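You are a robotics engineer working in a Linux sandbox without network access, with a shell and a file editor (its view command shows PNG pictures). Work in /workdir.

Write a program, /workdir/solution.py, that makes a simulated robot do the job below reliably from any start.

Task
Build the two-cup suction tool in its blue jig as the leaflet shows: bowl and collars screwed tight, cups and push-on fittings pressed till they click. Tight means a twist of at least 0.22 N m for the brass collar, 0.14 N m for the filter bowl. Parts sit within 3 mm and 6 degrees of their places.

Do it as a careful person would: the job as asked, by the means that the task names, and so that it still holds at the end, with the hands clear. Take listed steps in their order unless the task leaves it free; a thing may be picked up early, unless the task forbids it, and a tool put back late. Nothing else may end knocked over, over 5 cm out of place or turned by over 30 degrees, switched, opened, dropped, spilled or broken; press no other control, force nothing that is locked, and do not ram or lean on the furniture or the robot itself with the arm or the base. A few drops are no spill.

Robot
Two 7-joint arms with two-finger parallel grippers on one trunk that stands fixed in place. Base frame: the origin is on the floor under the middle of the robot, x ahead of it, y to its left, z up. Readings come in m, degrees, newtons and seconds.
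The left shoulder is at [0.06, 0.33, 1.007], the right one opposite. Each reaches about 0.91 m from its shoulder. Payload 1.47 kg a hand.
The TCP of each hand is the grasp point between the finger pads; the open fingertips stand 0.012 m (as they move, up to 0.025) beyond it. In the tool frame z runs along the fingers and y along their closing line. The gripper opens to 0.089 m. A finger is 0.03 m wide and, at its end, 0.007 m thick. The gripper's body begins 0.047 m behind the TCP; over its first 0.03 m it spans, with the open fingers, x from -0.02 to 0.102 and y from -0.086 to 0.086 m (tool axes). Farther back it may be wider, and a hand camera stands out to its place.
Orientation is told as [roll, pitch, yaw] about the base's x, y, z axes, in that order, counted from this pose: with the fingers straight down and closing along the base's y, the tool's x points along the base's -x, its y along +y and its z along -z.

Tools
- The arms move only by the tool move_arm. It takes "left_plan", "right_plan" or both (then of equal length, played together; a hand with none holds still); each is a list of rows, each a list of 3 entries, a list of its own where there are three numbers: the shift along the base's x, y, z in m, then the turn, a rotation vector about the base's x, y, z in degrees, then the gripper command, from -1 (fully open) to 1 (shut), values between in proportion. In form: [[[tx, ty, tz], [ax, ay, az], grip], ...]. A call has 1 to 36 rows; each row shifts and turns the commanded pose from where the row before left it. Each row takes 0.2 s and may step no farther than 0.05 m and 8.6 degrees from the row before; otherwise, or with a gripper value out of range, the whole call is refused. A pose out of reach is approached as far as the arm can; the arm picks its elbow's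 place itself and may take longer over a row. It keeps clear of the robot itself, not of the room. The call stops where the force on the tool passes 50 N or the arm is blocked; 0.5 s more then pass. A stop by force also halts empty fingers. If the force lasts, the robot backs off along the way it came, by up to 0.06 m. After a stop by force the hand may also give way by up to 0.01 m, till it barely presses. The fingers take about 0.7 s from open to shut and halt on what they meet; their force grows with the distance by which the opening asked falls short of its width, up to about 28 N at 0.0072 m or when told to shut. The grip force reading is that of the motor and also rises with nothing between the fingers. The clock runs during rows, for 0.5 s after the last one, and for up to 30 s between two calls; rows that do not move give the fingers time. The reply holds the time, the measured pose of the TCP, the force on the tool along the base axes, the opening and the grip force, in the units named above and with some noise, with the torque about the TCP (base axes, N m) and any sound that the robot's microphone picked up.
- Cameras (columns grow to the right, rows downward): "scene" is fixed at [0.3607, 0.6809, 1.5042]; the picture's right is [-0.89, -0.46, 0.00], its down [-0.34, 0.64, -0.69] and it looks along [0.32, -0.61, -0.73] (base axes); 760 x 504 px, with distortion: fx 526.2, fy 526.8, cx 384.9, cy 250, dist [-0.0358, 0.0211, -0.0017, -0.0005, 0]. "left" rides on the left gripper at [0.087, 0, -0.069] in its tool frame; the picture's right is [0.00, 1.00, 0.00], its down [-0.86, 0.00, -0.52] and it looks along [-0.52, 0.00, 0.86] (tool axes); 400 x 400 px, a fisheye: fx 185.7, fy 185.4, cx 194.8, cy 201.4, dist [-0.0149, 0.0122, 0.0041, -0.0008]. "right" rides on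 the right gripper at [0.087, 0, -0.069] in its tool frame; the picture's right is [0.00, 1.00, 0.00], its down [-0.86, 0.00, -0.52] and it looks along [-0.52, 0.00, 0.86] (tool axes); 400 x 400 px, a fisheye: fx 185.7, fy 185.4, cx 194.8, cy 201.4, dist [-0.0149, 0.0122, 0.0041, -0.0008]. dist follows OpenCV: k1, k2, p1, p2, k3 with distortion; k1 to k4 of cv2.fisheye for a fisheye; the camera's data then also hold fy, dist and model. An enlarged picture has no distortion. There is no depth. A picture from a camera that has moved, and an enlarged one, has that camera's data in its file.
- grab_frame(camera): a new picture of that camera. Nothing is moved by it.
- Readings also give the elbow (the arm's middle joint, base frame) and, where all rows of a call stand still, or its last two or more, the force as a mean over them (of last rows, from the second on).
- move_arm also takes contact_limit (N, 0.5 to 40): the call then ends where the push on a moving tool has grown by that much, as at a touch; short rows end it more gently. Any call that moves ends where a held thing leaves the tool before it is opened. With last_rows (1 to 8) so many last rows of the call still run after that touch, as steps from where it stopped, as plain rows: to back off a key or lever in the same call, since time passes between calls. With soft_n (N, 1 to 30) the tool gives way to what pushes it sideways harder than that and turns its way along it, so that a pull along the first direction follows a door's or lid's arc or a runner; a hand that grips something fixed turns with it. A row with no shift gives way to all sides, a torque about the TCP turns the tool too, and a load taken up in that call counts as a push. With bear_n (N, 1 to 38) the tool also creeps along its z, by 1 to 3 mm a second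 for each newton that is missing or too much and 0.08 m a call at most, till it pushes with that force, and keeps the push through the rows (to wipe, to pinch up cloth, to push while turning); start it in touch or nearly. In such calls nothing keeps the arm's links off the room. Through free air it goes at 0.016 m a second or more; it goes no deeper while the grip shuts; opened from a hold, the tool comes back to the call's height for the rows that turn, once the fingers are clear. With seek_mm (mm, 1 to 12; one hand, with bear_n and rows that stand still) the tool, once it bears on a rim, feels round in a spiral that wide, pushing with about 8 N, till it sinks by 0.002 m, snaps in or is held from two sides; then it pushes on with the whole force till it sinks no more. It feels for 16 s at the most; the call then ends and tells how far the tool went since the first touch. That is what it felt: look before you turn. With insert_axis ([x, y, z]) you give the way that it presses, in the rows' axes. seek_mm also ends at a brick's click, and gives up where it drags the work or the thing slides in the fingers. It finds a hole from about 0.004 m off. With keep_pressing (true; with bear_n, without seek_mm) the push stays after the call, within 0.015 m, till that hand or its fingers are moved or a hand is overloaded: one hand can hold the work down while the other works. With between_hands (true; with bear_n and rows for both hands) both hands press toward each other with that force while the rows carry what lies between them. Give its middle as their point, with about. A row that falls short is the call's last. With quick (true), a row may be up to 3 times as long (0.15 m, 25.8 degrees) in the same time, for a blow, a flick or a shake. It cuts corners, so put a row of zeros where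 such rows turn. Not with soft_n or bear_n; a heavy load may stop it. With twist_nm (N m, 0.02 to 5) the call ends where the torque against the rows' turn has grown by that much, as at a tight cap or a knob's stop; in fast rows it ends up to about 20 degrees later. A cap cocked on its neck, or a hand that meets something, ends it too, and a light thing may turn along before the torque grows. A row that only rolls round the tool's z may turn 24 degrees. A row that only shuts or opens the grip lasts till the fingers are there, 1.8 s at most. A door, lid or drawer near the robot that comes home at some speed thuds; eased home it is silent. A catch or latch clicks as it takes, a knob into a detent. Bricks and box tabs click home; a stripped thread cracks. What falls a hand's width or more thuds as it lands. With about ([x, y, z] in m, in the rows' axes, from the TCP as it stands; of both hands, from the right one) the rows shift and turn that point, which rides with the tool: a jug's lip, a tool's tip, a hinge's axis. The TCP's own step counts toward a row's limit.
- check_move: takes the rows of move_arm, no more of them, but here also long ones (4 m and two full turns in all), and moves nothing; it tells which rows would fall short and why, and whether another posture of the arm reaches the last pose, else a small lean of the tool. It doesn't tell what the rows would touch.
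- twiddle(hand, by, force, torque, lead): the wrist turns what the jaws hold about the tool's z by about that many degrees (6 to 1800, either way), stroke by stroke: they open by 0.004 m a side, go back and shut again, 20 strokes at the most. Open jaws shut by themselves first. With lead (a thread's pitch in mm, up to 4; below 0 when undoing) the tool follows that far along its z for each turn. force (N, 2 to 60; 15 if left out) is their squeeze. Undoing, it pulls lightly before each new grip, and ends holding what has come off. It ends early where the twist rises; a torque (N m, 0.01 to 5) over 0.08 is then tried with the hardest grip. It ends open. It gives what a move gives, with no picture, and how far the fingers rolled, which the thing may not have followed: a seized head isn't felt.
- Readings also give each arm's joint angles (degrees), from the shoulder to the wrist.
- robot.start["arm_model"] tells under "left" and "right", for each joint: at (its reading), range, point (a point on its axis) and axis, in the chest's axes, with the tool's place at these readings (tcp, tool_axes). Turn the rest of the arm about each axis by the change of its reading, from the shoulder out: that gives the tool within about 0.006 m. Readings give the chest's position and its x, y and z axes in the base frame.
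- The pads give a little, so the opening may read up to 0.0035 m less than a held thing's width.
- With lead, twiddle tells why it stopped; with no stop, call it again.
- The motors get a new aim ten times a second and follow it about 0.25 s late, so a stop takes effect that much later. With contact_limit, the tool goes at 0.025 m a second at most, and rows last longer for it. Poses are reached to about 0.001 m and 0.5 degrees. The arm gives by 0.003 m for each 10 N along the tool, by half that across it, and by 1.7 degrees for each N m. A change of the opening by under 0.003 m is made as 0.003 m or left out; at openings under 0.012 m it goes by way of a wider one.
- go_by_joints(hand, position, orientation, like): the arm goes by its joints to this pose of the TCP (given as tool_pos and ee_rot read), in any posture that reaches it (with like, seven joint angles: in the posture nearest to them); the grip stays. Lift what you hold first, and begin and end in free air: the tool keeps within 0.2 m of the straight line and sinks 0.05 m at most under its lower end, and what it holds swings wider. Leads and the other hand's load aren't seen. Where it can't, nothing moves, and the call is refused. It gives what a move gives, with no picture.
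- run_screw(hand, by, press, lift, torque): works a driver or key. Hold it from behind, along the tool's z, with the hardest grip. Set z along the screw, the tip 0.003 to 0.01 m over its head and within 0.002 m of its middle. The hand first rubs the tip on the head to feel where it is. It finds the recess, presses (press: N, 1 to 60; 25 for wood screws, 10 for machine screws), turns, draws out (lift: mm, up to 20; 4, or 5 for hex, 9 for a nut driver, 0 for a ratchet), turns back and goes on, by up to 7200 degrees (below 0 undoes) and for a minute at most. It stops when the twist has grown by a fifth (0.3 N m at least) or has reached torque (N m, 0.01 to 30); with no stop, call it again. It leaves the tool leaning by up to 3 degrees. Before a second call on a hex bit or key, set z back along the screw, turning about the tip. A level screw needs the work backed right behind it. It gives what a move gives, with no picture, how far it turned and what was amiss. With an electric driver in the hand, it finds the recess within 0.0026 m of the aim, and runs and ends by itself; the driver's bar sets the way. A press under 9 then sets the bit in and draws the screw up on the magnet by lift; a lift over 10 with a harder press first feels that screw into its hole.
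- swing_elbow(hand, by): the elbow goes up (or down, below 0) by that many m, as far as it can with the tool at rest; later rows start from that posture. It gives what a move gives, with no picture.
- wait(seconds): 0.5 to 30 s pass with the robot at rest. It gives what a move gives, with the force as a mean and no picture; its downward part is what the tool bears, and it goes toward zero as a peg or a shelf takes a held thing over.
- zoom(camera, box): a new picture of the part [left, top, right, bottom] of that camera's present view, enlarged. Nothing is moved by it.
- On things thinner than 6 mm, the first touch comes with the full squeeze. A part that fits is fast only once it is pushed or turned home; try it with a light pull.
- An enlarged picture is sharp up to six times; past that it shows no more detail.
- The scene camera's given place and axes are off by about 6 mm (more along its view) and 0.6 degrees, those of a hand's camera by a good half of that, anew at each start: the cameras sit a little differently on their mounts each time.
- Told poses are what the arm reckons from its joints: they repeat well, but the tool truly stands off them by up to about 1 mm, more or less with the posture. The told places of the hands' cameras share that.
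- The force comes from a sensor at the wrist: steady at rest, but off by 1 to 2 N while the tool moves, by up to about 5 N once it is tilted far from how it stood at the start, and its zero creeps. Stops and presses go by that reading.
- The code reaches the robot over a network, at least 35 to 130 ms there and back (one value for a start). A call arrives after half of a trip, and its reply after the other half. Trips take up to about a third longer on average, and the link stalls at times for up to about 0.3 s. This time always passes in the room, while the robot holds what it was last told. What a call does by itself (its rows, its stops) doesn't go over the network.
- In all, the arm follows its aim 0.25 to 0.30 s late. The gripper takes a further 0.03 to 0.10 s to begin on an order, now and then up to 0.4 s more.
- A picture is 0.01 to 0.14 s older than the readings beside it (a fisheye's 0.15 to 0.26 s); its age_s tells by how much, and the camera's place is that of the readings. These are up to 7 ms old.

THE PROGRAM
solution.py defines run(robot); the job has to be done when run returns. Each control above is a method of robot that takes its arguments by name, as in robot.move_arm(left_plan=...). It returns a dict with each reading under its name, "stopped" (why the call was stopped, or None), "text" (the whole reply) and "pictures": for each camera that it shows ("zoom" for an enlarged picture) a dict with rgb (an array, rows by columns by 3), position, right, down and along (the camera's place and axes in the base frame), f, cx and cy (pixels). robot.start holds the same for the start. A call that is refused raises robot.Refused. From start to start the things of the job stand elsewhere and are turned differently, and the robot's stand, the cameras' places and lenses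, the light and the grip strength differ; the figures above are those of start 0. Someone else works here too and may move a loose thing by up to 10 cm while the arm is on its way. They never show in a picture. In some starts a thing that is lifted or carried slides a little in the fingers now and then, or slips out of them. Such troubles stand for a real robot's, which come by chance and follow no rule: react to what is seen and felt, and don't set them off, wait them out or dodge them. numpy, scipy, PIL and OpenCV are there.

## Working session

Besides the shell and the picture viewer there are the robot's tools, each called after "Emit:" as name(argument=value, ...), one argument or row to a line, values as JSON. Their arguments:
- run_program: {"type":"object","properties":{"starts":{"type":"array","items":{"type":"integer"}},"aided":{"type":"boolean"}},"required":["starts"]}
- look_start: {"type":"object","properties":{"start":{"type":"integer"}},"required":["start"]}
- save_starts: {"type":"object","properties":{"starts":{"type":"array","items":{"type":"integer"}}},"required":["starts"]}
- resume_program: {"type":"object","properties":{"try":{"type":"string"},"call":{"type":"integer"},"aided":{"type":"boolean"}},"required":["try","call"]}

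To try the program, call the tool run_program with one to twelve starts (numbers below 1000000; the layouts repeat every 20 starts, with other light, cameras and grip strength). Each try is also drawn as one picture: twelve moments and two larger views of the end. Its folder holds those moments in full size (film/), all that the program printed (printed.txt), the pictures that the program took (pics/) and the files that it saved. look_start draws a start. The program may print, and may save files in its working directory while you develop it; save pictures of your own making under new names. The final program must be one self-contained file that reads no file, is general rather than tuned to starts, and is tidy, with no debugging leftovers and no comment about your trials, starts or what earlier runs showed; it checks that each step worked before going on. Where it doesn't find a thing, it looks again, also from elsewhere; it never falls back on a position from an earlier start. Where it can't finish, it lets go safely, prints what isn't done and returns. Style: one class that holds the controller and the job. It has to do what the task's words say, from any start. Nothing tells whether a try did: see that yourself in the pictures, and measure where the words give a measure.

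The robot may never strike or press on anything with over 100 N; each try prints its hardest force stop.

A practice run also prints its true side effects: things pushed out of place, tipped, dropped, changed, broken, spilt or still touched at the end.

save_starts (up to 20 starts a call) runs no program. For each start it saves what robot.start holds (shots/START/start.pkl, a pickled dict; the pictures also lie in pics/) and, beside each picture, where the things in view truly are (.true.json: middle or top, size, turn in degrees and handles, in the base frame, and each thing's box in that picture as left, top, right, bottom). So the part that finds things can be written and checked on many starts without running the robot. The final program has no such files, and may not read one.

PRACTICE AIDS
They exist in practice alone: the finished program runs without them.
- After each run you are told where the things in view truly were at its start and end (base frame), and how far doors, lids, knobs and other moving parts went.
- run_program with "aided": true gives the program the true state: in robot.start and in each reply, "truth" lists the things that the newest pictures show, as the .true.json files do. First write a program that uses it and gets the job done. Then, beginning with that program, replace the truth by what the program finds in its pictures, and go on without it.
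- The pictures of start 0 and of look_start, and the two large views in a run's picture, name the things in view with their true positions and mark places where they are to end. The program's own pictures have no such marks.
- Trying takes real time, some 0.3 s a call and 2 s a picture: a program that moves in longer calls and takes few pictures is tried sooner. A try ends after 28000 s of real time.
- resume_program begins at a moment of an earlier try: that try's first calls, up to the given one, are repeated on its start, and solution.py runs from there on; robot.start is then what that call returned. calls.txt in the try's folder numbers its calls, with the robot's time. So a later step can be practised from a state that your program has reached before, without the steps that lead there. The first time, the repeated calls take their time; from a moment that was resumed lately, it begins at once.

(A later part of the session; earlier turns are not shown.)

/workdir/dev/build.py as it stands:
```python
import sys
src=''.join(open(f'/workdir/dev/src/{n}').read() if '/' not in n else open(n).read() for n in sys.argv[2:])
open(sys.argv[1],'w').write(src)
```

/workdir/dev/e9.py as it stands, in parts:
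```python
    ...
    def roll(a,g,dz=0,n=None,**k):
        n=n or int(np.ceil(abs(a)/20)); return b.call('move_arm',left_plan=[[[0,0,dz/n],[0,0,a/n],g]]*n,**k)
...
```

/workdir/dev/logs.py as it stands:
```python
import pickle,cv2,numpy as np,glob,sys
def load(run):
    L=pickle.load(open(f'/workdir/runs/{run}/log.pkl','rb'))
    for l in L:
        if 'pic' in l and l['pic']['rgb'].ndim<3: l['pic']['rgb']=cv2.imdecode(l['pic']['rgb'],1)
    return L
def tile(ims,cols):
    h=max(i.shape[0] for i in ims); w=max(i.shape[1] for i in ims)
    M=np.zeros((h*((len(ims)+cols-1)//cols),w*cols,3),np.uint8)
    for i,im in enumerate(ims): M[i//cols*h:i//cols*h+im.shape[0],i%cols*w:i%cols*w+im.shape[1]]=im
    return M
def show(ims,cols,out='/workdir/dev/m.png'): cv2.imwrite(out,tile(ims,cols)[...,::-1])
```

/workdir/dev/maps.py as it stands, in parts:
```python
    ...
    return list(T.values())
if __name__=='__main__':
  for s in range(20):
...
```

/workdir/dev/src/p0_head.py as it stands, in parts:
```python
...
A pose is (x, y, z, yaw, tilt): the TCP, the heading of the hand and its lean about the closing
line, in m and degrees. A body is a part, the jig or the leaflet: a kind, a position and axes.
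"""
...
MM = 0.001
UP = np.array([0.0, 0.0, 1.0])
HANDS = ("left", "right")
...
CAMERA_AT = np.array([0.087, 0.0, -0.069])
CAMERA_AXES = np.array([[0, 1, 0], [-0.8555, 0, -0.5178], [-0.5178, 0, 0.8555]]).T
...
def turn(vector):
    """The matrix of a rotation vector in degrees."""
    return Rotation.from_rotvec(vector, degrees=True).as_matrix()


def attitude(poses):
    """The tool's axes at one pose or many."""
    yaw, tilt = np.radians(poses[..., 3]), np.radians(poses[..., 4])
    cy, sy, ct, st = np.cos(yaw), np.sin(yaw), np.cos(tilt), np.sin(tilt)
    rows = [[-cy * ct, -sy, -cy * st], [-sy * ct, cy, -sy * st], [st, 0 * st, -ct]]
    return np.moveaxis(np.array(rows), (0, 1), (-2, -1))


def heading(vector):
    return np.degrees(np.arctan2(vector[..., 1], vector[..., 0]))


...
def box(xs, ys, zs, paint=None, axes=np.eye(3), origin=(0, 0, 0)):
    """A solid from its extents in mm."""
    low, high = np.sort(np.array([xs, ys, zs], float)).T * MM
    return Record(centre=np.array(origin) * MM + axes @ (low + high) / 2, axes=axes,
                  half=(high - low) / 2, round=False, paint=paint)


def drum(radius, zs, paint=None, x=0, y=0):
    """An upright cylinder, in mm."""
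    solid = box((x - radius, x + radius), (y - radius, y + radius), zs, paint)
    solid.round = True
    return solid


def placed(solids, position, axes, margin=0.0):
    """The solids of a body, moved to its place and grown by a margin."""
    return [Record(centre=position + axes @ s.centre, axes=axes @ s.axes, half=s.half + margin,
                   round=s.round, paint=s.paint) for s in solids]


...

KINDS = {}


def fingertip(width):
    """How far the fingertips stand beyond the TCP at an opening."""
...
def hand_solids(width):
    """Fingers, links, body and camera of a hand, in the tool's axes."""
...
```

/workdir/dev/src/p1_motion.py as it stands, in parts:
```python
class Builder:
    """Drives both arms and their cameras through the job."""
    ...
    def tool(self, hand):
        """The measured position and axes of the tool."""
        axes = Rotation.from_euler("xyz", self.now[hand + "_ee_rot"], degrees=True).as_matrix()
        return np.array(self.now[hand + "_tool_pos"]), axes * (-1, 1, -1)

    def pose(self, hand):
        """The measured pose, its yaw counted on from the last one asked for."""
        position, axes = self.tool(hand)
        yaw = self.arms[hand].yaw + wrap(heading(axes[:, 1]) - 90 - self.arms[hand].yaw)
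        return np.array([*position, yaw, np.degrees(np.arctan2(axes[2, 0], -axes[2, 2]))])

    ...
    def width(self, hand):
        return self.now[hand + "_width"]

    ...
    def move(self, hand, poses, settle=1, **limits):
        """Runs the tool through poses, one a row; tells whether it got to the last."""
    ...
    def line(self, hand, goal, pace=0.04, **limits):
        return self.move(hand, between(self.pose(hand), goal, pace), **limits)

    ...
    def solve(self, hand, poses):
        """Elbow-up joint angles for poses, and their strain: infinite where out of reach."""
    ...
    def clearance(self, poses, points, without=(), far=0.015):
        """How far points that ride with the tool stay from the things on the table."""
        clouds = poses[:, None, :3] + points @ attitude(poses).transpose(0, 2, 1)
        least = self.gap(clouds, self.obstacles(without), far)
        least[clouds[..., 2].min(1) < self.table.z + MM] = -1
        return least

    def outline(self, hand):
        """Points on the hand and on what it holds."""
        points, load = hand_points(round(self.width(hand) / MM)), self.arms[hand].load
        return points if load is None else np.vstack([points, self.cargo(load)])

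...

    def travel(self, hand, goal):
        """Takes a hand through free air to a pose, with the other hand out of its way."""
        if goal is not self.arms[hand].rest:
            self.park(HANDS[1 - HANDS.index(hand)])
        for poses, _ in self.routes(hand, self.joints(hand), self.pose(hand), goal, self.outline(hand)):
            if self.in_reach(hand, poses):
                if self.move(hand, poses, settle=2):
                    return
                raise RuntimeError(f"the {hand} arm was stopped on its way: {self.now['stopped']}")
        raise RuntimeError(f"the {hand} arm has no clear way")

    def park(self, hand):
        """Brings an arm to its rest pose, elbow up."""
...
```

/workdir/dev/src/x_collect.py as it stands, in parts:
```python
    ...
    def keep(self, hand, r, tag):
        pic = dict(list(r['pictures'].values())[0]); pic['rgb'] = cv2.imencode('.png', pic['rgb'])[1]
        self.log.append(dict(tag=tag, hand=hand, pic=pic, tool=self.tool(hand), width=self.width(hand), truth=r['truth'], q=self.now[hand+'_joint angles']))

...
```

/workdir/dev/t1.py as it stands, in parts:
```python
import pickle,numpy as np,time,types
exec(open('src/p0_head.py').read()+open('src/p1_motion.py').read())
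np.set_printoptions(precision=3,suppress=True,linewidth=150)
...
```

View /workdir/dev/m.png

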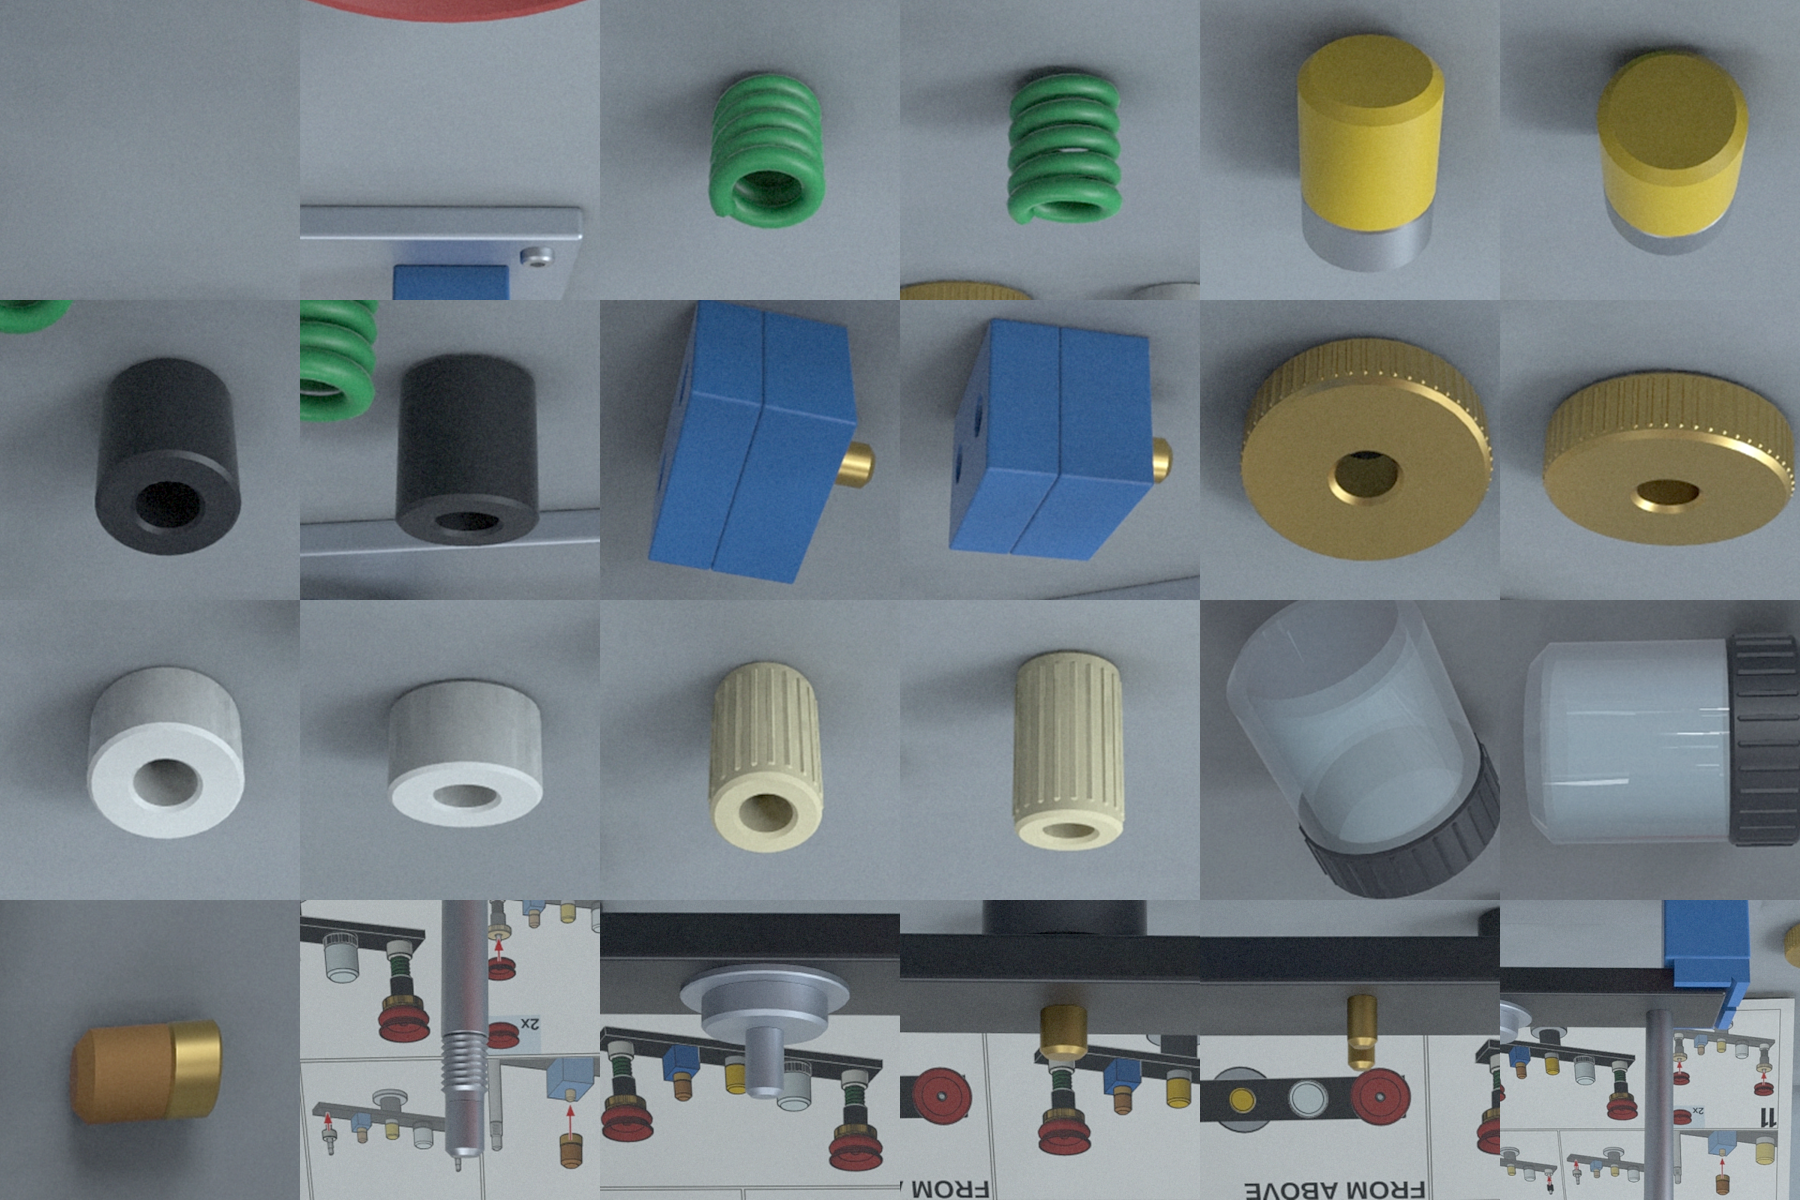

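```bash
cd /workdir/dev/src; python3 - <<'E'
s=open('p0_head.py').read()
s=s.replace('''KINDS = {}


''','')
s+='''

def hidden(points, eye, solids):
    """Which points lie behind or inside any of the solids, seen from the eye."""
    result = np.zeros(len(points), bool)
    for solid in solids:
        half = solid.half - 0.3 * MM
        if half.min() <= 0:
            continue
        start, ray = (eye - solid.centre) @ solid.axes, (points - eye) @ solid.axes + 1e-12
        ends = np.sort([(-half - start) / ray, (half - start) / ray], 0)
        enter, leave = ends[0].max(1), ends[1].min(1)
        if solid.round:
            a, b = (ray[:, :2] ** 2).sum(1), ray[:, :2] @ start[:2]
            square = b ** 2 - a * (start[:2] @ start[:2] - half[0] ** 2)
            root = np.sqrt(np.maximum(square, 0))
            enter, leave = np.maximum(enter, (-b - root) / a), np.minimum(leave, (-b + root) / a)
        result |= (enter < leave) & (enter < 1) & (leave > 0)
    return result


def contours(solid, eye, spacing):
    """Points on the edges and the outline of a solid, and the edges' directions there."""
    half, points, ways, lines = solid.half, [], [], []
    if solid.round:
        angles = np.linspace(0, 2 * np.pi, max(12, int(2 * np.pi * half[0] / spacing)), endpoint=False)
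        ring = np.stack([np.cos(angles), np.sin(angles), 0 * angles], 1)
        for level in {-half[2], half[2]}:
            points.append(ring * half[0] + level * UP)
            ways.append(np.cross(UP, ring))
        local = (eye - solid.centre) @ solid.axes
        spread = np.arccos(min(half[0] / np.hypot(*local[:2]), 1))
        for angle in np.arctan2(local[1], local[0]) + np.array([-spread, spread]):
            lines.append((half[0] * np.array([np.cos(angle), np.sin(angle), 0]), 2))
    else:
        lines = [(np.roll([0, a, b], axis) * half, axis) for axis in range(3) for a in (-1, 1) for b in (-1, 1)]
    for middle, axis in lines:
        count = int(2 * half[axis] / spacing)
        way = np.tile(np.eye(3)[axis], (count, 1))
        points.append(middle + way * ((np.arange(count)[:, None] + 0.5) / max(count, 1) * 2 - 1) * half[axis])
        ways.append(way)
    return solid.centre + np.vstack(points) @ solid.axes.T, np.vstack(ways) @ solid.axes.T


def pixels(view, points):
    local = (points - view.position) @ view.axes
    return view.f * local[..., :2] / np.maximum(local[..., 2:], 0.01) + view.middle


def sample(image, places):
    """The image's values at pixel places of any shape."""
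    flat = places.reshape(-1, 2).astype(np.float32)
    padded = np.vstack([flat, np.zeros((-len(flat) % 512, 2), np.float32)]).reshape(-1, 512, 2)
    values = cv2.remap(image, padded, None, cv2.INTER_LINEAR, borderMode=cv2.BORDER_REPLICATE)
    return values.reshape(-1, *image.shape[2:])[:len(flat)].reshape(*places.shape[:-1], *image.shape[2:])


def moved(points, change, pivot, axes=np.eye(3)):
    """Points after a shift (mm) and a turn (degrees) about a pivot, both told in the given axes."""
    return (points - pivot) @ turn(axes @ change[3:6]).T + pivot + axes @ change[:3] * MM
'''
open('p0_head.py','w').write(s)
E
cat > p0b_kinds.py <<'E'


def stack(paint, radius, low, high, below=0.0, above=0.0, x=0, y=0):
    """A cylinder with chamfers at its lower and upper ends, in mm."""
    solids = [drum(radius, (low + below, high - above), paint, x, y)]
    if below:
        solids.append(drum(radius - below, (low, low + below), paint, x, y))
    if above:
        solids.append(drum(radius - above, (high - above, high), paint, x, y))
    return solids


def bore(radius, *levels, x=0):
    """The rims of a hole."""
    return [drum(radius, (level, level), "hole", x) for level in levels]


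BAR = ([box((-18, 18), (-147, 147), (-10, 0), "black"), drum(18, (0, 1.5), "steel", y=60)]
       + stack("steel", 13.5, 1.5, 9, 0, 0.8, y=60) + stack("steel", 4, 9, 23, 0, 1.2, y=60)
       + stack("brass", 5, 0, 11, 0, 1.5)
       + [s for x in (-9.5, 9.5) for s in stack("brass", 3, 0, 11, 0, 1.2, x, -60)]
       + [s for y in (-125, 125) for s in stack("steel", 5, 0, 79, y=y) + stack("steel", 4, 79, 91, 0, 1.5, y=y)])
KINDS = {"jig": Record(look=BAR, hull=BAR)}
E
cat > p2_vision.py <<'E'

    # ---- cameras: pictures and the fitting of edges

    def view(self, hand, picture):
        """A picture with its camera's corrected place, ready for measuring."""
        image = cv2.GaussianBlur(picture["rgb"].astype(np.float32), (0, 0), 0.7)
        told = np.array([picture["right"], picture["down"], picture["along"]]).T
        view = Record(hand=hand, image=image / np.median(image), f=picture["f"], told=(picture["position"], told),
                      middle=np.array([picture["cx"], picture["cy"]]), tool=self.tool(hand),
                      fingers=placed(hand_solids(self.width(hand))[5:] + hand_solids(0)[:1], *self.tool(hand), 1.5 * MM))
        return self.corrected(view, self.arms[hand].eye)

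    @staticmethod
    def corrected(view, eye):
        position, axes = view.told
        view.position, view.axes = position + axes @ eye[:3] * MM, axes @ turn(eye[3:])
        return view

    def zoom(self, hand, points):
        """An enlarged picture that holds the given points."""
        arm = self.arms[hand]
        arm.lens = arm.lens or self.robot.grab_frame(camera=hand)["pictures"][hand]
        position, axes = self.tool(hand)
        local = (points - position - axes @ CAMERA_AT) @ axes @ CAMERA_AXES
        flat = np.clip(local[:, :2] / np.maximum(local[:, 2:], 0.02), -1.4, 1.4)
        middle, half = (flat.max(0) + flat.min(0)) / 2, max(np.ptp(flat, axis=0).max() / 2, 0.17)
        corners = middle + half * np.array([[[-1, -1], [-1, 1]], [[1, -1], [1, 1]]])
        radius = np.linalg.norm(corners, axis=2, keepdims=True) + 1e-9
        bent = corners / radius * np.arctan(radius) * arm.lens["f"] + (arm.lens["cx"], arm.lens["cy"])
        edges = bent[0, :, 0].max(), bent[:, 0, 1].max(), bent[1, :, 0].min(), bent[:, 1, 1].min()
        reply = self.robot.zoom(camera=hand, box=[int(round(v)) for v in np.clip(edges, 0, 400)])
        return self.view(hand, reply["pictures"]["zoom"])

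    @staticmethod
    def edges(view, solids, others=()):
        """The points of the solids' edges that a view should show, with their normals in it."""
        scale = np.linalg.norm(solids[0].centre - view.position) / view.f
        found = [contours(solid, view.position, max(4 * scale, 0.8 * MM)) for solid in solids]
        points, ways = np.vstack([f[0] for f in found]), np.vstack([f[1] for f in found])
        places = pixels(view, points)
        along = pixels(view, points + 0.1 * MM * ways) - places
        keep = ((places > 6) & (places < np.array(view.image.shape[1::-1]) - 6)).all(1)
        keep &= ~hidden(points, view.position, [*solids, *others, *view.fingers])
        normals = along[keep][:, ::-1] * (1, -1)
        return Record(view=view, points=points[keep],
                      normals=normals / (np.linalg.norm(normals, axis=1, keepdims=True) + 1e-12))

    @staticmethod
    def contrast(edge, places):
        """From 0 to 1: how clearly the picture changes across the edges, put at these places."""
        image, normals = edge.view.image, 1.5 * edge.normals
        across = np.linalg.norm(sample(image, places + normals) - sample(image, places - normals), axis=-1)
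        normals = normals[:, ::-1] * (1, -1)
        along = np.linalg.norm(sample(image, places + normals) - sample(image, places - normals), axis=-1)
        excess = np.maximum(across - along, 0)
        return excess / (excess + 0.2)

    @staticmethod
    def seek(edge, places, reach):
        """The offsets in pixels from places to the likeliest edges across them, and their weights."""
        steps = np.arange(-np.ceil(2 * reach + 2), np.ceil(2 * reach + 2) + 0.1, 0.5)
        lines = places[:, None] + steps[:, None] * edge.normals[:, None]
        aside = (edge.normals[:, ::-1] * (1, -1))[:, None]
        profile = sum(sample(edge.view.image, lines + side * aside) for side in (-1.5, 0, 1.5)) / 3
        slope = np.linalg.norm(profile[:, 4:] - profile[:, :-4], axis=2)
        left, mid, right = slope[:, :-2], slope[:, 1:-1], slope[:, 2:]
        merit = mid / (mid + 0.15) * ((mid >= left) & (mid > right)) * np.exp(-0.5 * (steps[3:-3] / reach) ** 2)
        index = np.arange(len(places)), merit.argmax(1)
        left, mid, right = left[index], mid[index], right[index]
        offsets = steps[3:-3][index[1]] + 0.25 * np.clip((right - left) / (2 * mid - left - right + 1e-9), -1, 1)
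        return offsets, (mid / (mid + 0.15)) ** 2 * (merit[index] > 0.02)

    def fit(self, edges, where, spread, start=None, reaches=(4, 3, 2, 1.5, 1.5)):
        """The change that lays edges best onto their pictures, and the share that then lies on one.

        where(edge, change) gives an edge's pixels; spread tells how far each unknown may well be off.
        """
        spread = np.array(spread, float)
        change = np.zeros(len(spread)) if start is None else np.array(start, float)
        free = np.flatnonzero(spread)
        for reach in reaches:
            places = [where(edge, change) for edge in edges]
            offsets, weights = map(np.concatenate, zip(*(self.seek(e, p, reach) for e, p in zip(edges, places))))
            slopes = np.array([np.concatenate([((where(e, change + nudge) - p) * e.normals).sum(1) / 0.01
                                               for e, p in zip(edges, places)])
                               for nudge in 0.01 * np.eye(len(spread))[free]]).T
            step = np.zeros(len(free))
            for _ in range(4):
                trust = weights / (1 + ((offsets - slopes @ step) / (0.5 * reach)) ** 2) ** 2
                normal = slopes.T @ (slopes * trust[:, None]) + np.diag(spread[free] ** -2)
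                step = np.linalg.solve(normal, slopes.T @ (trust * offsets) - change[free] / spread[free] ** 2)
            change[free] += step
        share = np.mean((np.abs(offsets - slopes @ step) < 1.5) & (weights > 0.12)) if len(offsets) else 0.0
        return change, share

    def search(self, edge, where, changes):
        """The one of many changes that brings edges onto the most contrast."""
        places = np.array([where(edge, change) for change in changes])
        return changes[self.contrast(edge, places).mean(1).argmax()]
E
cd ..; cat > vt.py <<'E'
import pickle,numpy as np,time,types,sys,json
from logs import *
np.set_printoptions(precision=2,suppress=True,linewidth=170)
exec(''.join(open('/workdir/dev/src/'+n).read() for n in ('p0_head.py','p0b_kinds.py','p1_motion.py','p2_vision.py')))
def builder(s=0):
    return Builder(types.SimpleNamespace(start=pickle.load(open(f'/workdir/shots/{s%20}/start.pkl','rb'))))
def mkview(b,l):
    b.tool=lambda h:l['tool']; b.width=lambda h:l['width']
    v=b.view(l['hand'],l['pic']); v.rgb=l['pic']['rgb']; v.log=l; return v
def draw(v,places,k=2,col=(0,255,0),im=None,gam=0.7):
    if im is None: im=cv2.resize(np.clip((v.rgb/255.)**gam*260,0,255).astype(np.uint8),None,fx=k,fy=k,interpolation=cv2.INTER_CUBIC)
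    for p in places.reshape(-1,2):
        x,y=((p+0.5)*k-0.5).round().astype(int)
        if 0<=x<im.shape[1] and 0<=y<im.shape[0]: im[y,x]=col
    return im
def rect(v,o,u,w,ur,wr,k,grid=10):
    U,V=np.meshgrid(np.arange(ur[0]*k,ur[1]*k)/k,np.arange(wr[0]*k,wr[1]*k)/k)
    P=o+U[...,None]*np.array(u)/1000+V[...,None]*np.array(w)/1000
    im=cv2.remap(v.rgb,pixels(v,P).astype(np.float32),None,cv2.INTER_CUBIC); im=np.clip((im/255.)**0.7*270,0,255).astype(np.uint8); ov=im.copy()
    for a in range(int(np.ceil(ur[0]/grid))*grid,int(ur[1]),grid):
        x=int((a-ur[0])*k); cv2.line(ov,(x,0),(x,im.shape[0]),(0,255,0),1)
        for o_ in (im,ov): cv2.putText(o_,str(a),(x+1,10),0,0.35,(255,255,0),1)
    for a in range(int(np.ceil(wr[0]/grid))*grid,int(wr[1]),grid):
        y=int((a-wr[0])*k); cv2.line(ov,(0,y),(im.shape[1],y),(0,255,0),1)
        for o_ in (im,ov): cv2.putText(o_,str(a),(1,y-1),0,0.35,(255,255,0),1)
    return cv2.addWeighted(im,0.8,ov,0.2,0)
E
cat > t2.py <<'E'
from vt import *
import copy
def calib(b,views,pos,verbose=True):
    solids=placed(KINDS['jig'].look,pos,np.eye(3))
    edges=[b.edges(v,solids) for v in views]
    keys=sorted({tuple(v.tool[0]) for v in views})
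    for e in edges: e.k=keys.index(tuple(e.view.tool[0]))
    def where(e,c):
        v=b.corrected(copy.copy(e.view),c[6:12])
        return pixels(v,moved(e.points,c,pos)+c[12+3*e.k:15+3*e.k]*MM)
    c=None
    c,sh=b.fit(edges,where,[3,3,3,0,0,1]+[3,3,3,.4,.4,.4]+[.5]*(3*len(keys)),reaches=(6,5,4,3,3,2,2,1.5,1.5))
    if verbose: print(c[:6],c[6:12],sh,'\n',c[12:])
    return c,edges,where
if __name__=='__main__':
  for s,pos in ((0,[.68,.09,.806]),(2,[.78,.14,.806])):
    L=load(f'014_start{s}'); b=builder(s); pos=np.array(pos)
    for h in HANDS:
        V=[mkview(b,l) for l in L if l['hand']==h and l['tag'] in('bar','half')]
        t=time.time(); c,E,where=calib(b,V,pos); print(time.time()-t)
        if s==0 and h=='left': show([draw(e.view,where(e,c)) for e in E if e.view.log['tag']=='half'],2)
E
python3 t2.py
```

```text
[ 0.37  1.72 -0.7   0.    0.    0.03] [-1.06 -1.04 -4.43 -0.38  0.01 -0.25] 0.8019976498237368 
 [ 0.03 -0.28  0.    0.16  0.23 -0.03 -0.07 -0.01  0.34 -0.08 -0.24 -0.29 -0.03  0.35 -0.04]
0.37697887420654297
[-0.52 -0.45 -0.14  0.    0.   -0.17] [-2.48  2.3  -0.14  0.16  0.01  0.07] 0.7823874755381605 
 [-0.   -0.04 -0.12  0.14 -0.03 -0.03  0.13  0.07  0.01 -0.13  0.07  0.05 -0.16 -0.07  0.08]
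0.360379695892334
[ 0.93  1.39  2.35  0.    0.   -0.01] [-1.4  -1.07  0.64  0.07 -0.34 -0.28] 0.44796809722749714 
 [ 1.6   0.2   0.28 -1.82 -1.03 -0.07 -0.31  0.52 -0.06  0.49  0.16  0.03  0.08  0.19 -0.12]
0.38249850273132324
[ 0.11 -0.1   2.12  0.    0.    0.05] [-0.   -1.75  2.28 -0.43  0.15 -0.2 ] 0.7917981072555205 
 [-0.09 -0.07  0.16 -0.03  0.09 -0.19  0.12 -0.03  0.09]
0.19171404838562012
```

View /workdir/dev/m.png

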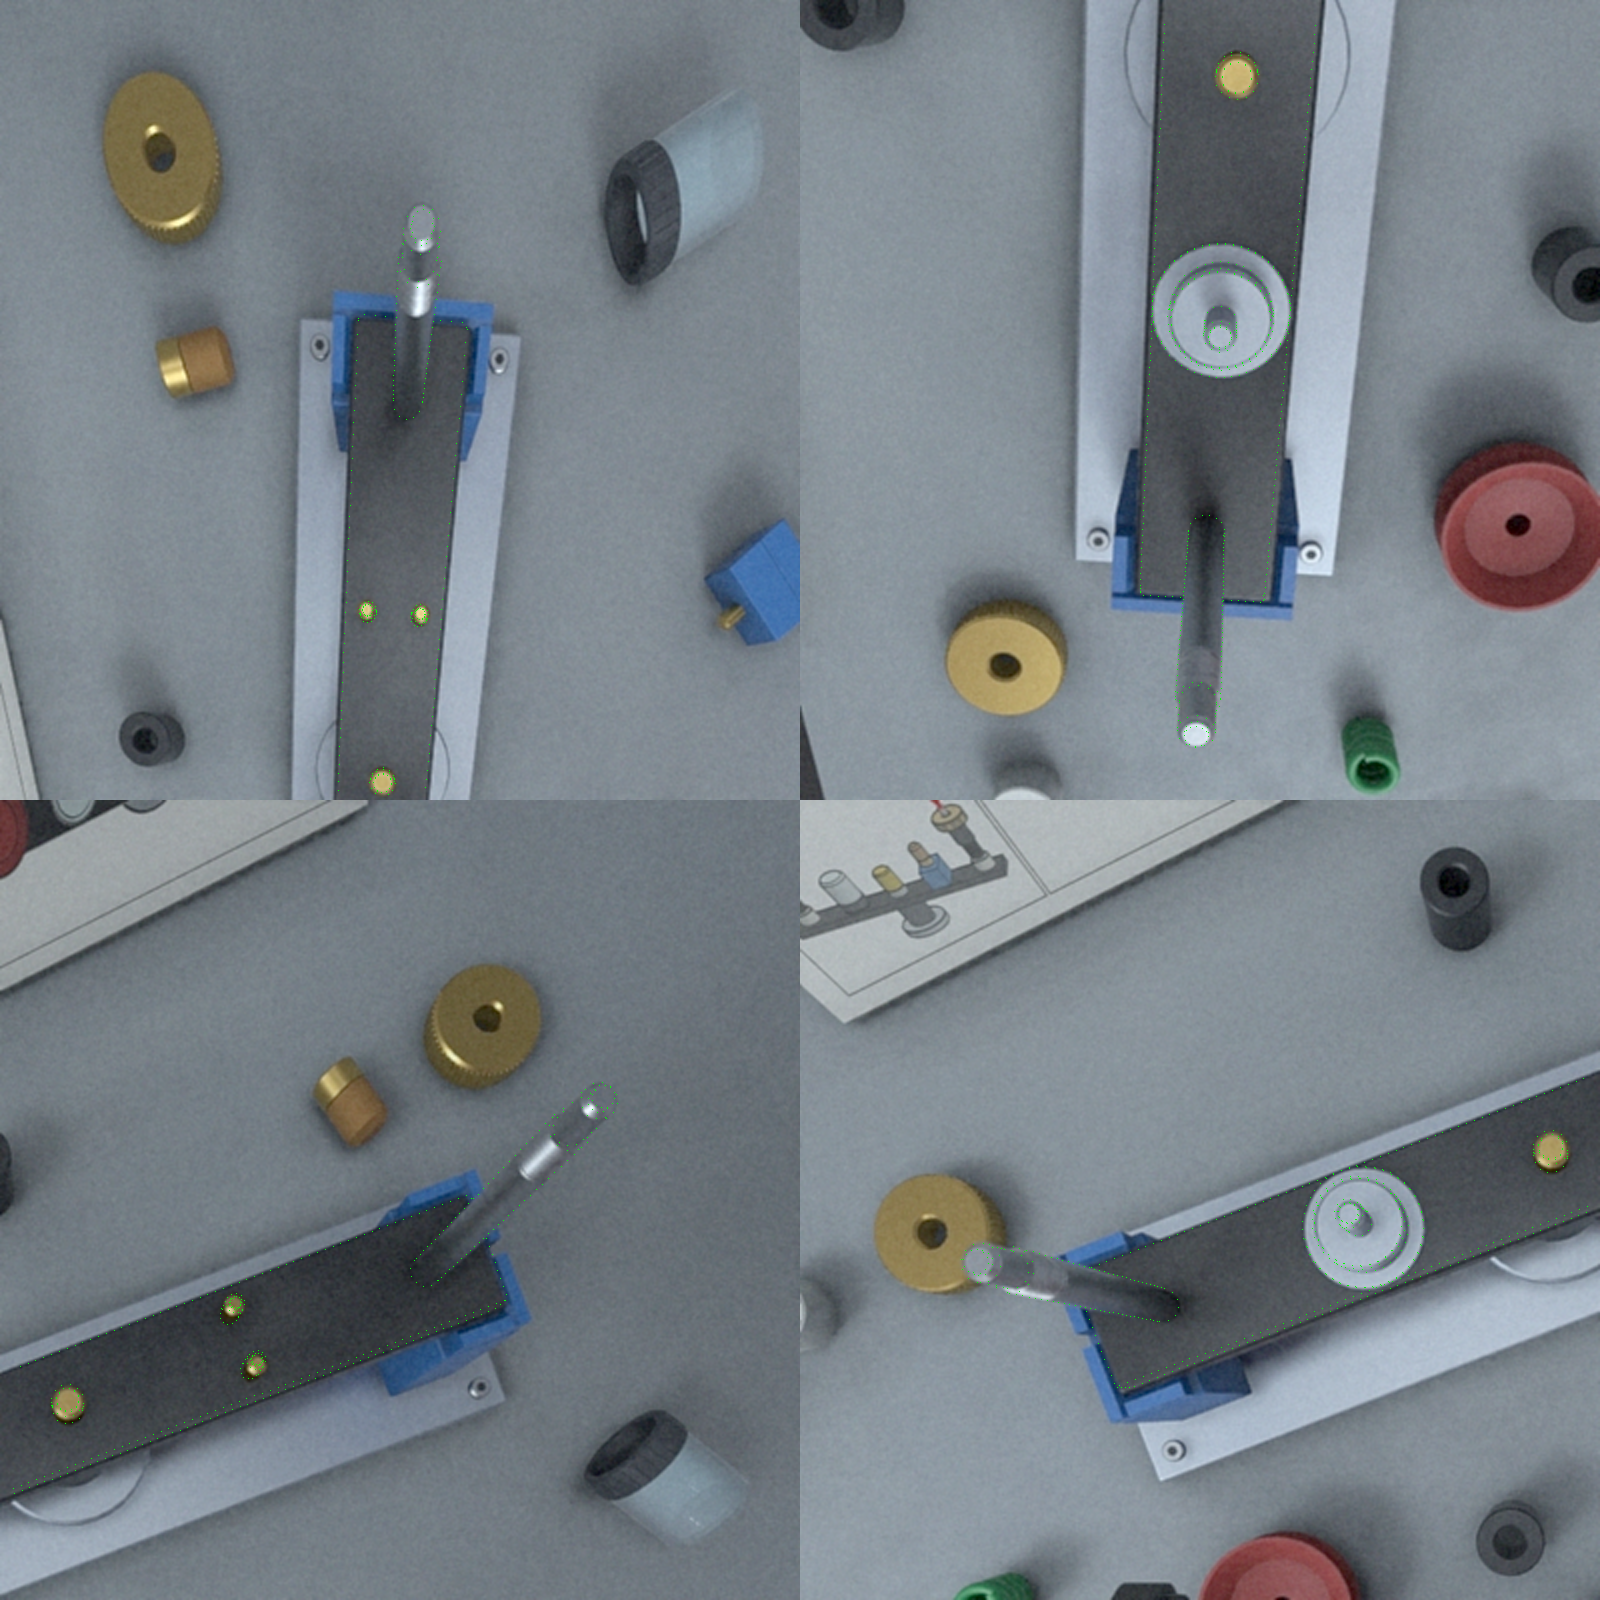

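```bash
cd /workdir/dev; cat > t3.py <<'E'
from t2 import *
L=load('014_start0'); b=builder(0); pos=np.array([.68,.09,.806])
V=[mkview(b,l) for l in L if l['hand']=='left' and l['tag'] in('bar','half')]
c,E,where=calib(b,V,pos,False)
for v in V: b.corrected(v,c[6:12])
o=pos+c[:3]*MM
H=[v for v in V if v.log['tag']=='half']
L6=pickle.load(open('../runs/006_start0/log.pkl','rb'))
def old(i):
    e=L6[i]; from util import rpy
    l=dict(hand='left',pic=e['pic'],tool=(np.array(e['state']['left_tool_pos']),rpy(*e['state']['left_ee_rot'])),width=0.089)
    return b.corrected(mkview(b,l),c[6:12])
v=old(1); print(v.position,old(5).position)
ims=[rect(H[1],o+[0,0,-0.058],(0,1,0),(1,0,0),(60,180),(-60,60),4),rect(H[1],o+[0,0,0.008],(0,1,0),(1,0,0),(60,180),(-60,60),4),rect(H[0],o+[0,0,0.008],(0,1,0),(1,0,0),(-180,-60),(-60,60),4),
 rect(v,o+[-0.022,0,0],(0,1,0),(0,0,-1),(60,180),(-40,80),4),rect(old(5),o+[-0.022,0,0],(0,1,0),(0,0,-1),(-180,60),(-40,80),4)[:,:480],rect(old(5),o+[-0.045,0,0],(0,1,0),(0,0,-1),(60,180),(-40,80),4)]
show(ims,3)
E
python3 t3.py
```

```text
[0.49 0.21 0.87] [0.43 0.09 0.86]
```

View /workdir/dev/m.png

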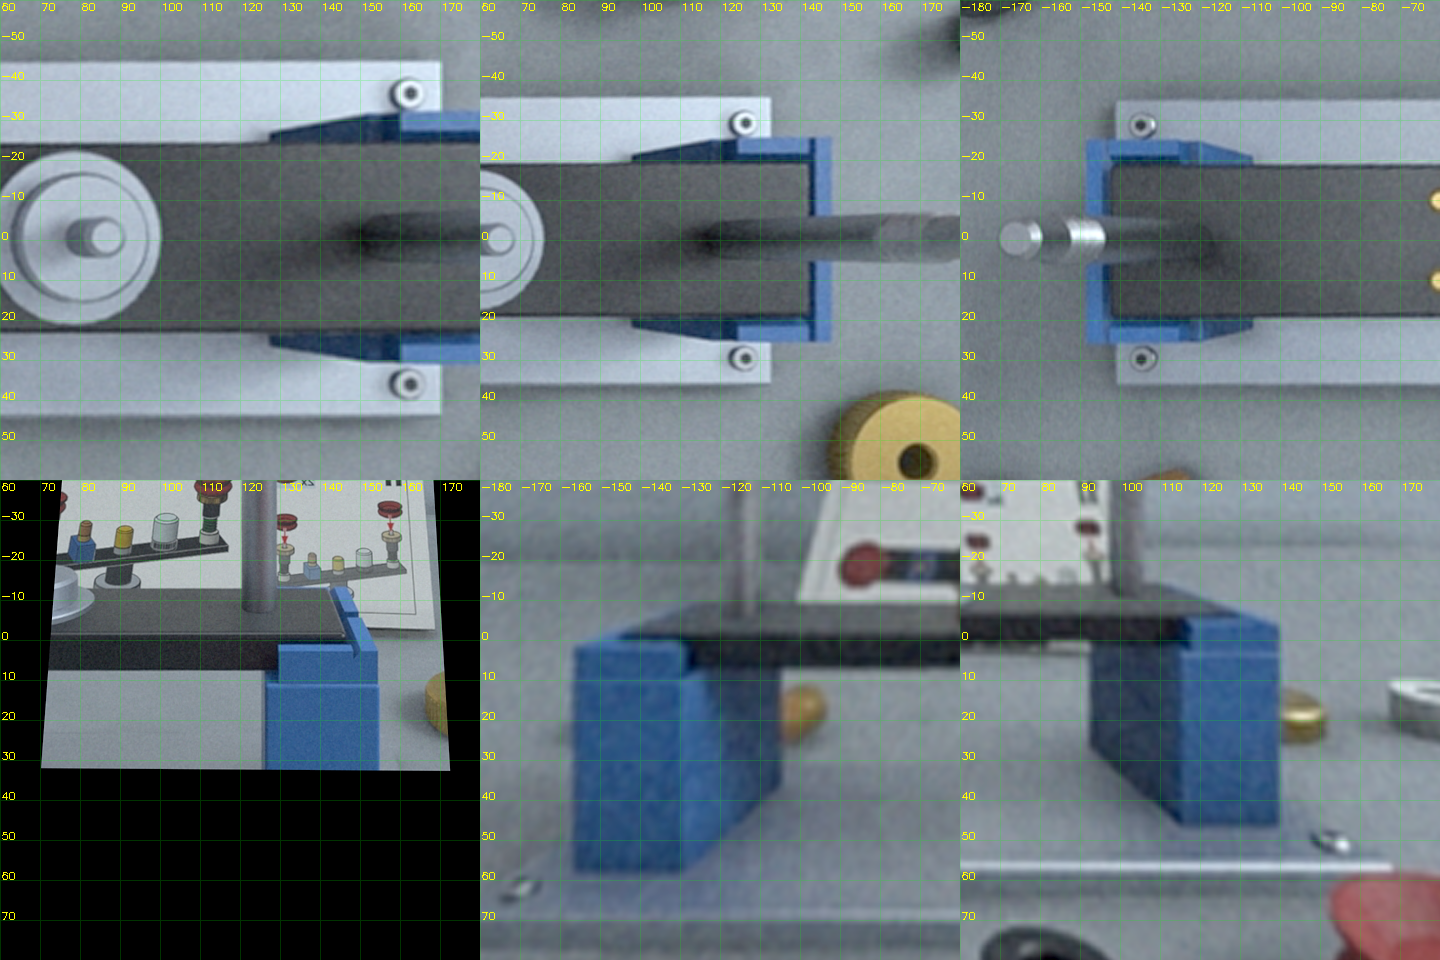

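```bash
cd /workdir/dev/src; python3 - <<'E'
s=open('p0b_kinds.py').read()
s=s.replace('box((-18, 18), (-147, 147), (-10, 0), "black")','box((-19, 19), (-147, 147), (-10, 0), "black")')
s=s.replace('KINDS = {"jig": Record(look=BAR, hull=BAR)}','''STAND = [box((-44, 44), (-169, 169), (-66, -60), "steel"), drum(31.5, (-52, -44), "steel"), drum(18, (-44, -10), "black")]
STAND += [box((-26.5, 26.5), (126 * side, 154 * side), (-60, -1), "blue") for side in (-1, 1)]
SCREWS = [drum(4, (-60, -56), x=x, y=y) for x in (-36, 36) for y in (-161, 161)]
KINDS = {"jig": Record(look=BAR, hull=BAR + STAND + SCREWS)}''')
open('p0b_kinds.py','w').write(s)
E
cat > p3_look.py <<'E'

    # ---- cameras: where to look from

    def viewpoints(self, hand, point, bearings, tilts, ranges, slants):
        """Poses from which a hand's camera looks at a point, each with its strain and line of sight.

        A bearing is a yaw counted from the arm's direction; a slant lies between fingers and sight.
        """
        bearing, tilt, far, slant = (a.ravel() for a in np.meshgrid(bearings, tilts, ranges, np.radians(slants)))
        poses = np.zeros((len(far), 5))
        poses[:, 3], poses[:, 4] = heading(point - self.arms[hand].shoulder) + bearing, tilt
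        axes = attitude(poses)
        sight = np.cos(slant)[:, None] * axes[..., 2] - np.sin(slant)[:, None] * axes[..., 0]
        poses[:, :3] = point - far[:, None] * sight - axes @ CAMERA_AT
        return poses, self.solve(hand, poses)[1], sight

    def go_to_best(self, hand, poses, costs):
        """Travels to the cheapest pose that is clear and can be got to."""
        tried = 0
        for index in np.argsort(costs)[:min(np.isfinite(costs).sum(), 60)]:
            if self.clearance(poses[index][None], self.outline(hand), far=0.03)[0] > 0.025:
                if self.travel(hand, poses[index], must=False):
                    return True
                tried += 1
                if tried == 4:
                    break
        return False

    def look_down(self, hand, point, height, bearings=(150, 180, 210)):
        """Brings a hand's camera as nearly above a point as it will go."""
        poses, strain, sight = self.viewpoints(hand, point, bearings, (10, 20, 30, 40), height, (-10, 0, 10, 20, 30))
        off_axis = np.arccos((sight * (attitude(poses) @ CAMERA_AXES[:, 2])).sum(1).clip(-1, 1))
        turning = np.abs(poses[:, 3] - self.pose(hand)[3]) / 400
        return self.go_to_best(hand, poses, strain + 6 * np.hypot(*sight[:, :2].T) ** 2 + 2 * off_axis ** 2 + turning)

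    @staticmethod
    def square(point, half):
        return point + half * np.array([[1, 1, 0], [1, -1, 0], [-1, 1, 0], [-1, -1, 0]])

    def bar_views(self, hand):
        """Pictures of both halves of the bar from four sides."""
        views, jig = [], self.jig
        for bearings, lean in (((20, 35, 50), -20), ((100, 120, 140), 10), ((170, 190, 210), 35), ((310, 325, 340), -20)):
            poses, strain, _ = self.viewpoints(hand, jig.position, bearings, lean + np.arange(-15, 16, 5),
                                               (0.26, 0.29, 0.33), (5, 15, 25))
            far = np.linalg.norm(poses[:, :3] - jig.position, axis=1)
            if self.go_to_best(hand, poses, strain + np.abs(poses[:, 4] - lean) / 20 + 10 * far):
                for side in (-1, 1):
                    ends = np.array([[x, y * side, z] for x, y, z in ((-30, 0, 0), (30, 0, 0), (-30, 158, 0), (30, 158, 0), (0, 135, 100))])
                    views.append(self.zoom(hand, jig.position + ends * MM @ jig.axes.T))
        return views
E
python3 - <<'E'
s=open('p1_motion.py').read()
s=s.replace('''    def travel(self, hand, goal):''','''    def travel(self, hand, goal, must=True):''')
s=s.replace('''                if self.move(hand, poses, settle=2):
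                    return
''','''                if self.move(hand, poses, settle=2):
                    return True
''')
s=s.replace('''        raise RuntimeError(f"the {hand} arm has no clear way")
''','''        if must:
            raise RuntimeError(f"the {hand} arm has no clear way")
        return False
''')
open('p1_motion.py','w').write(s)
E
cat > x_log.py <<'E'


import pickle
class Logged(Builder):
    tag = ''
    def __init__(self, robot):
        self.log = []; self.truth = robot.start.get('truth')
        outer = self
        class Proxy:
            start = robot.start; Refused = robot.Refused
            def __getattr__(s, name):
                def f(**k):
                    r = getattr(robot, name)(**k)
                    if r.get('pictures'): outer.truth = r.get('truth'); outer.box = k.get('box')
                    outer.calls += 1
                    return r
                return f
        self.calls = 0
        super().__init__(Proxy())
    def view(self, hand, picture):
        pic = dict(picture); pic['rgb'] = cv2.imencode('.png', pic['rgb'])[1]
        self.log.append(dict(tag=self.tag, hand=hand, pic=pic, tool=self.tool(hand), width=self.width(hand), truth=self.truth, box=self.box,
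                             q=self.now[hand + '_joint angles'], call=self.calls, eye=self.arms[hand].eye.copy(), time=self.now['time']))
        return super().view(hand, picture)
    def save(self): pickle.dump(self.log, open('log.pkl', 'wb'))
E
cat > x_collect.py <<'E'

def run(robot):
    b = Logged(robot)
    for h in HANDS: b.park(h)
    b.tag = 'over'; p = np.array([0.70, 0.06, 0.74])
    b.look_down('left', p, 0.46); b.zoom('left', b.square(p, 0.42))
    bar = np.array([t for t in b.truth if t['name'] == 'tool bar'][0]['centre']); bar[2] = 0.806
    b.jig = Record(kind='jig', position=bar, axes=np.eye(3)); b.table.sides = (bar[1] - 0.66, 1)
    KINDS['leaflet'] = Record(hull=[box((0, 400), (-500, 500), (0, 280))])
    b.leaflet = Record(kind='leaflet', position=np.array([bar[0] + 0.19, bar[1], 0.74]), axes=np.eye(3))
    for h, side in (('left', 1), ('right', -1)):
        b.tag = 'bar'; b.bar_views(h); b.tag = 'survey'
        for dx, dy in ((0.08, 0.13), (0.08, 0.39), (-0.16, 0.39), (-0.16, 0.13)):
            p = np.array([bar[0] + dx, bar[1] + side * dy, 0.74])
            if b.look_down(h, p, 0.38): b.zoom(h, b.square(p, 0.16))
            else: print('no view', h, p)
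    b.save()
E
cd ..; python3 build.py ../solution.py p0_head.py p0b_kinds.py p1_motion.py p2_vision.py p3_look.py x_log.py x_collect.py
```

```text
(no output)
```

Emit:
run_program(
  starts=[2],
  aided=true,
)

```text
start 2: the program ran to its end; ended at 91 s after 65 calls; force stops 0; side effects: none; picture: runs/015_start2/film.png
truly, at the start (base frame, m): guide bush middle [0.638, 0.446, 0.748], turned -87.0 degrees; stem spring middle [0.55, 0.32, 0.752], turned 62.0 degrees; stem sleeve middle [0.723, 0.433, 0.753], turned -174.0 degrees; guide bush middle [0.57, -0.147, 0.748], turned 36.0 degrees; stem spring middle [0.571, 0.16, 0.752], turned -35.0 degrees; stem sleeve middle [0.809, -0.051, 0.753], turned -137.0 degrees; filter element middle [0.616, 0.265, 0.755], turned -177.0 degrees; brass collar middle [0.676, 0.254, 0.746], turned -146.0 degrees; bellows cup middle [0.641, 0.37, 0.752], turned -135.0 degrees; brass collar middle [0.619, 0.104, 0.746], turned -71.0 degrees; bellows cup middle [0.654, -0.094, 0.752], turned 50.0 degrees; filter bowl middle [0.859, 0.288, 0.757], turned -49.0 degrees; vacuum sensor middle [0.689, 0.15, 0.752], turned -126.0 degrees; vacuum ejector middle [0.751, -0.12, 0.753], turned -83.0 degrees; bronze silencer middle [0.677, 0.081, 0.749], turned 101.0 degrees
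truly, at the end (base frame, m): guide bush middle [0.638, 0.446, 0.748], turned -87.0 degrees; stem spring middle [0.55, 0.32, 0.752], turned 62.0 degrees; stem sleeve middle [0.723, 0.433, 0.753], turned -174.0 degrees; guide bush middle [0.57, -0.147, 0.748], turned 36.0 degrees; stem spring middle [0.571, 0.16, 0.752], turned -35.0 degrees; stem sleeve middle [0.809, -0.051, 0.753], turned -137.0 degrees; filter element middle [0.616, 0.265, 0.755], turned -177.0 degrees; brass collar middle [0.676, 0.254, 0.746], turned -146.0 degrees; bellows cup middle [0.641, 0.37, 0.752], turned -135.0 degrees; brass collar middle [0.619, 0.104, 0.746], turned -71.0 degrees; bellows cup middle [0.654, -0.094, 0.752], turned 50.0 degrees; filter bowl middle [0.859, 0.288, 0.757], turned -49.0 degrees; vacuum sensor middle [0.689, 0.15, 0.752], turned -126.0 degrees; vacuum ejector middle [0.751, -0.12, 0.753], turned -83.0 degrees; bronze silencer middle [0.677, 0.081, 0.749], turned 101.0 degrees; tool bar middle [0.78, 0.14, 0.825], turned -90.0 degrees
```

```bash
cd /workdir/dev; python3 - <<'E'
from logs import *
L=load('015_start2')
print([(l['tag'],l['pic']['rgb'].shape[:2],round(l['pic']['f']),l['box']) for l in L])
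show([cv2.resize(l['pic']['rgb'],None,fx=.7,fy=.7,interpolation=cv2.INTER_AREA) for l in L],6)
E
```

```text
[('over', (400, 400), 169, [59, 61, 327, 332]), ('bar', (400, 400), 475, [78, 119, 202, 245]), ('bar', (400, 400), 655, [188, 163, 287, 263]), ('bar', (400, 400), 407, [175, 39, 291, 130]), ('bar', (400, 400), 566, [113, 111, 226, 224]), ('bar', (400, 400), 496, [187, 102, 304, 220]), ('bar', (400, 400), 473, [75, 141, 203, 268]), ('bar', (400, 400), 688, [122, 172, 220, 270]), ('bar', (400, 400), 470, [179, 84, 298, 202]), ('survey', (400, 400), 441, [120, 123, 268, 272]), ('survey', (400, 400), 387, [110, 123, 273, 287]), ('survey', (400, 400), 369, [110, 112, 280, 283]), ('survey', (400, 400), 426, [118, 121, 270, 274]), ('bar', (400, 400), 481, [90, 94, 210, 214]), ('bar', (400, 400), 771, [171, 175, 260, 264]), ('bar', (400, 400), 390, [193, 64, 317, 180]), ('bar', (400, 400), 401, [70, 79, 197, 206]), ('bar', (400, 400), 549, [181, 160, 296, 275]), ('bar', (400, 400), 532, [102, 89, 212, 197]), ('bar', (400, 400), 522, [81, 139, 199, 257]), ('bar', (400, 400), 636, [190, 161, 291, 263]), ('survey', (400, 400), 358, [105, 117, 279, 291]), ('survey', (400, 400), 436, [120, 123, 270, 273]), ('survey', (400, 400), 416, [118, 120, 273, 276]), ('survey', (400, 400), 344, [106, 107, 284, 287])]
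```

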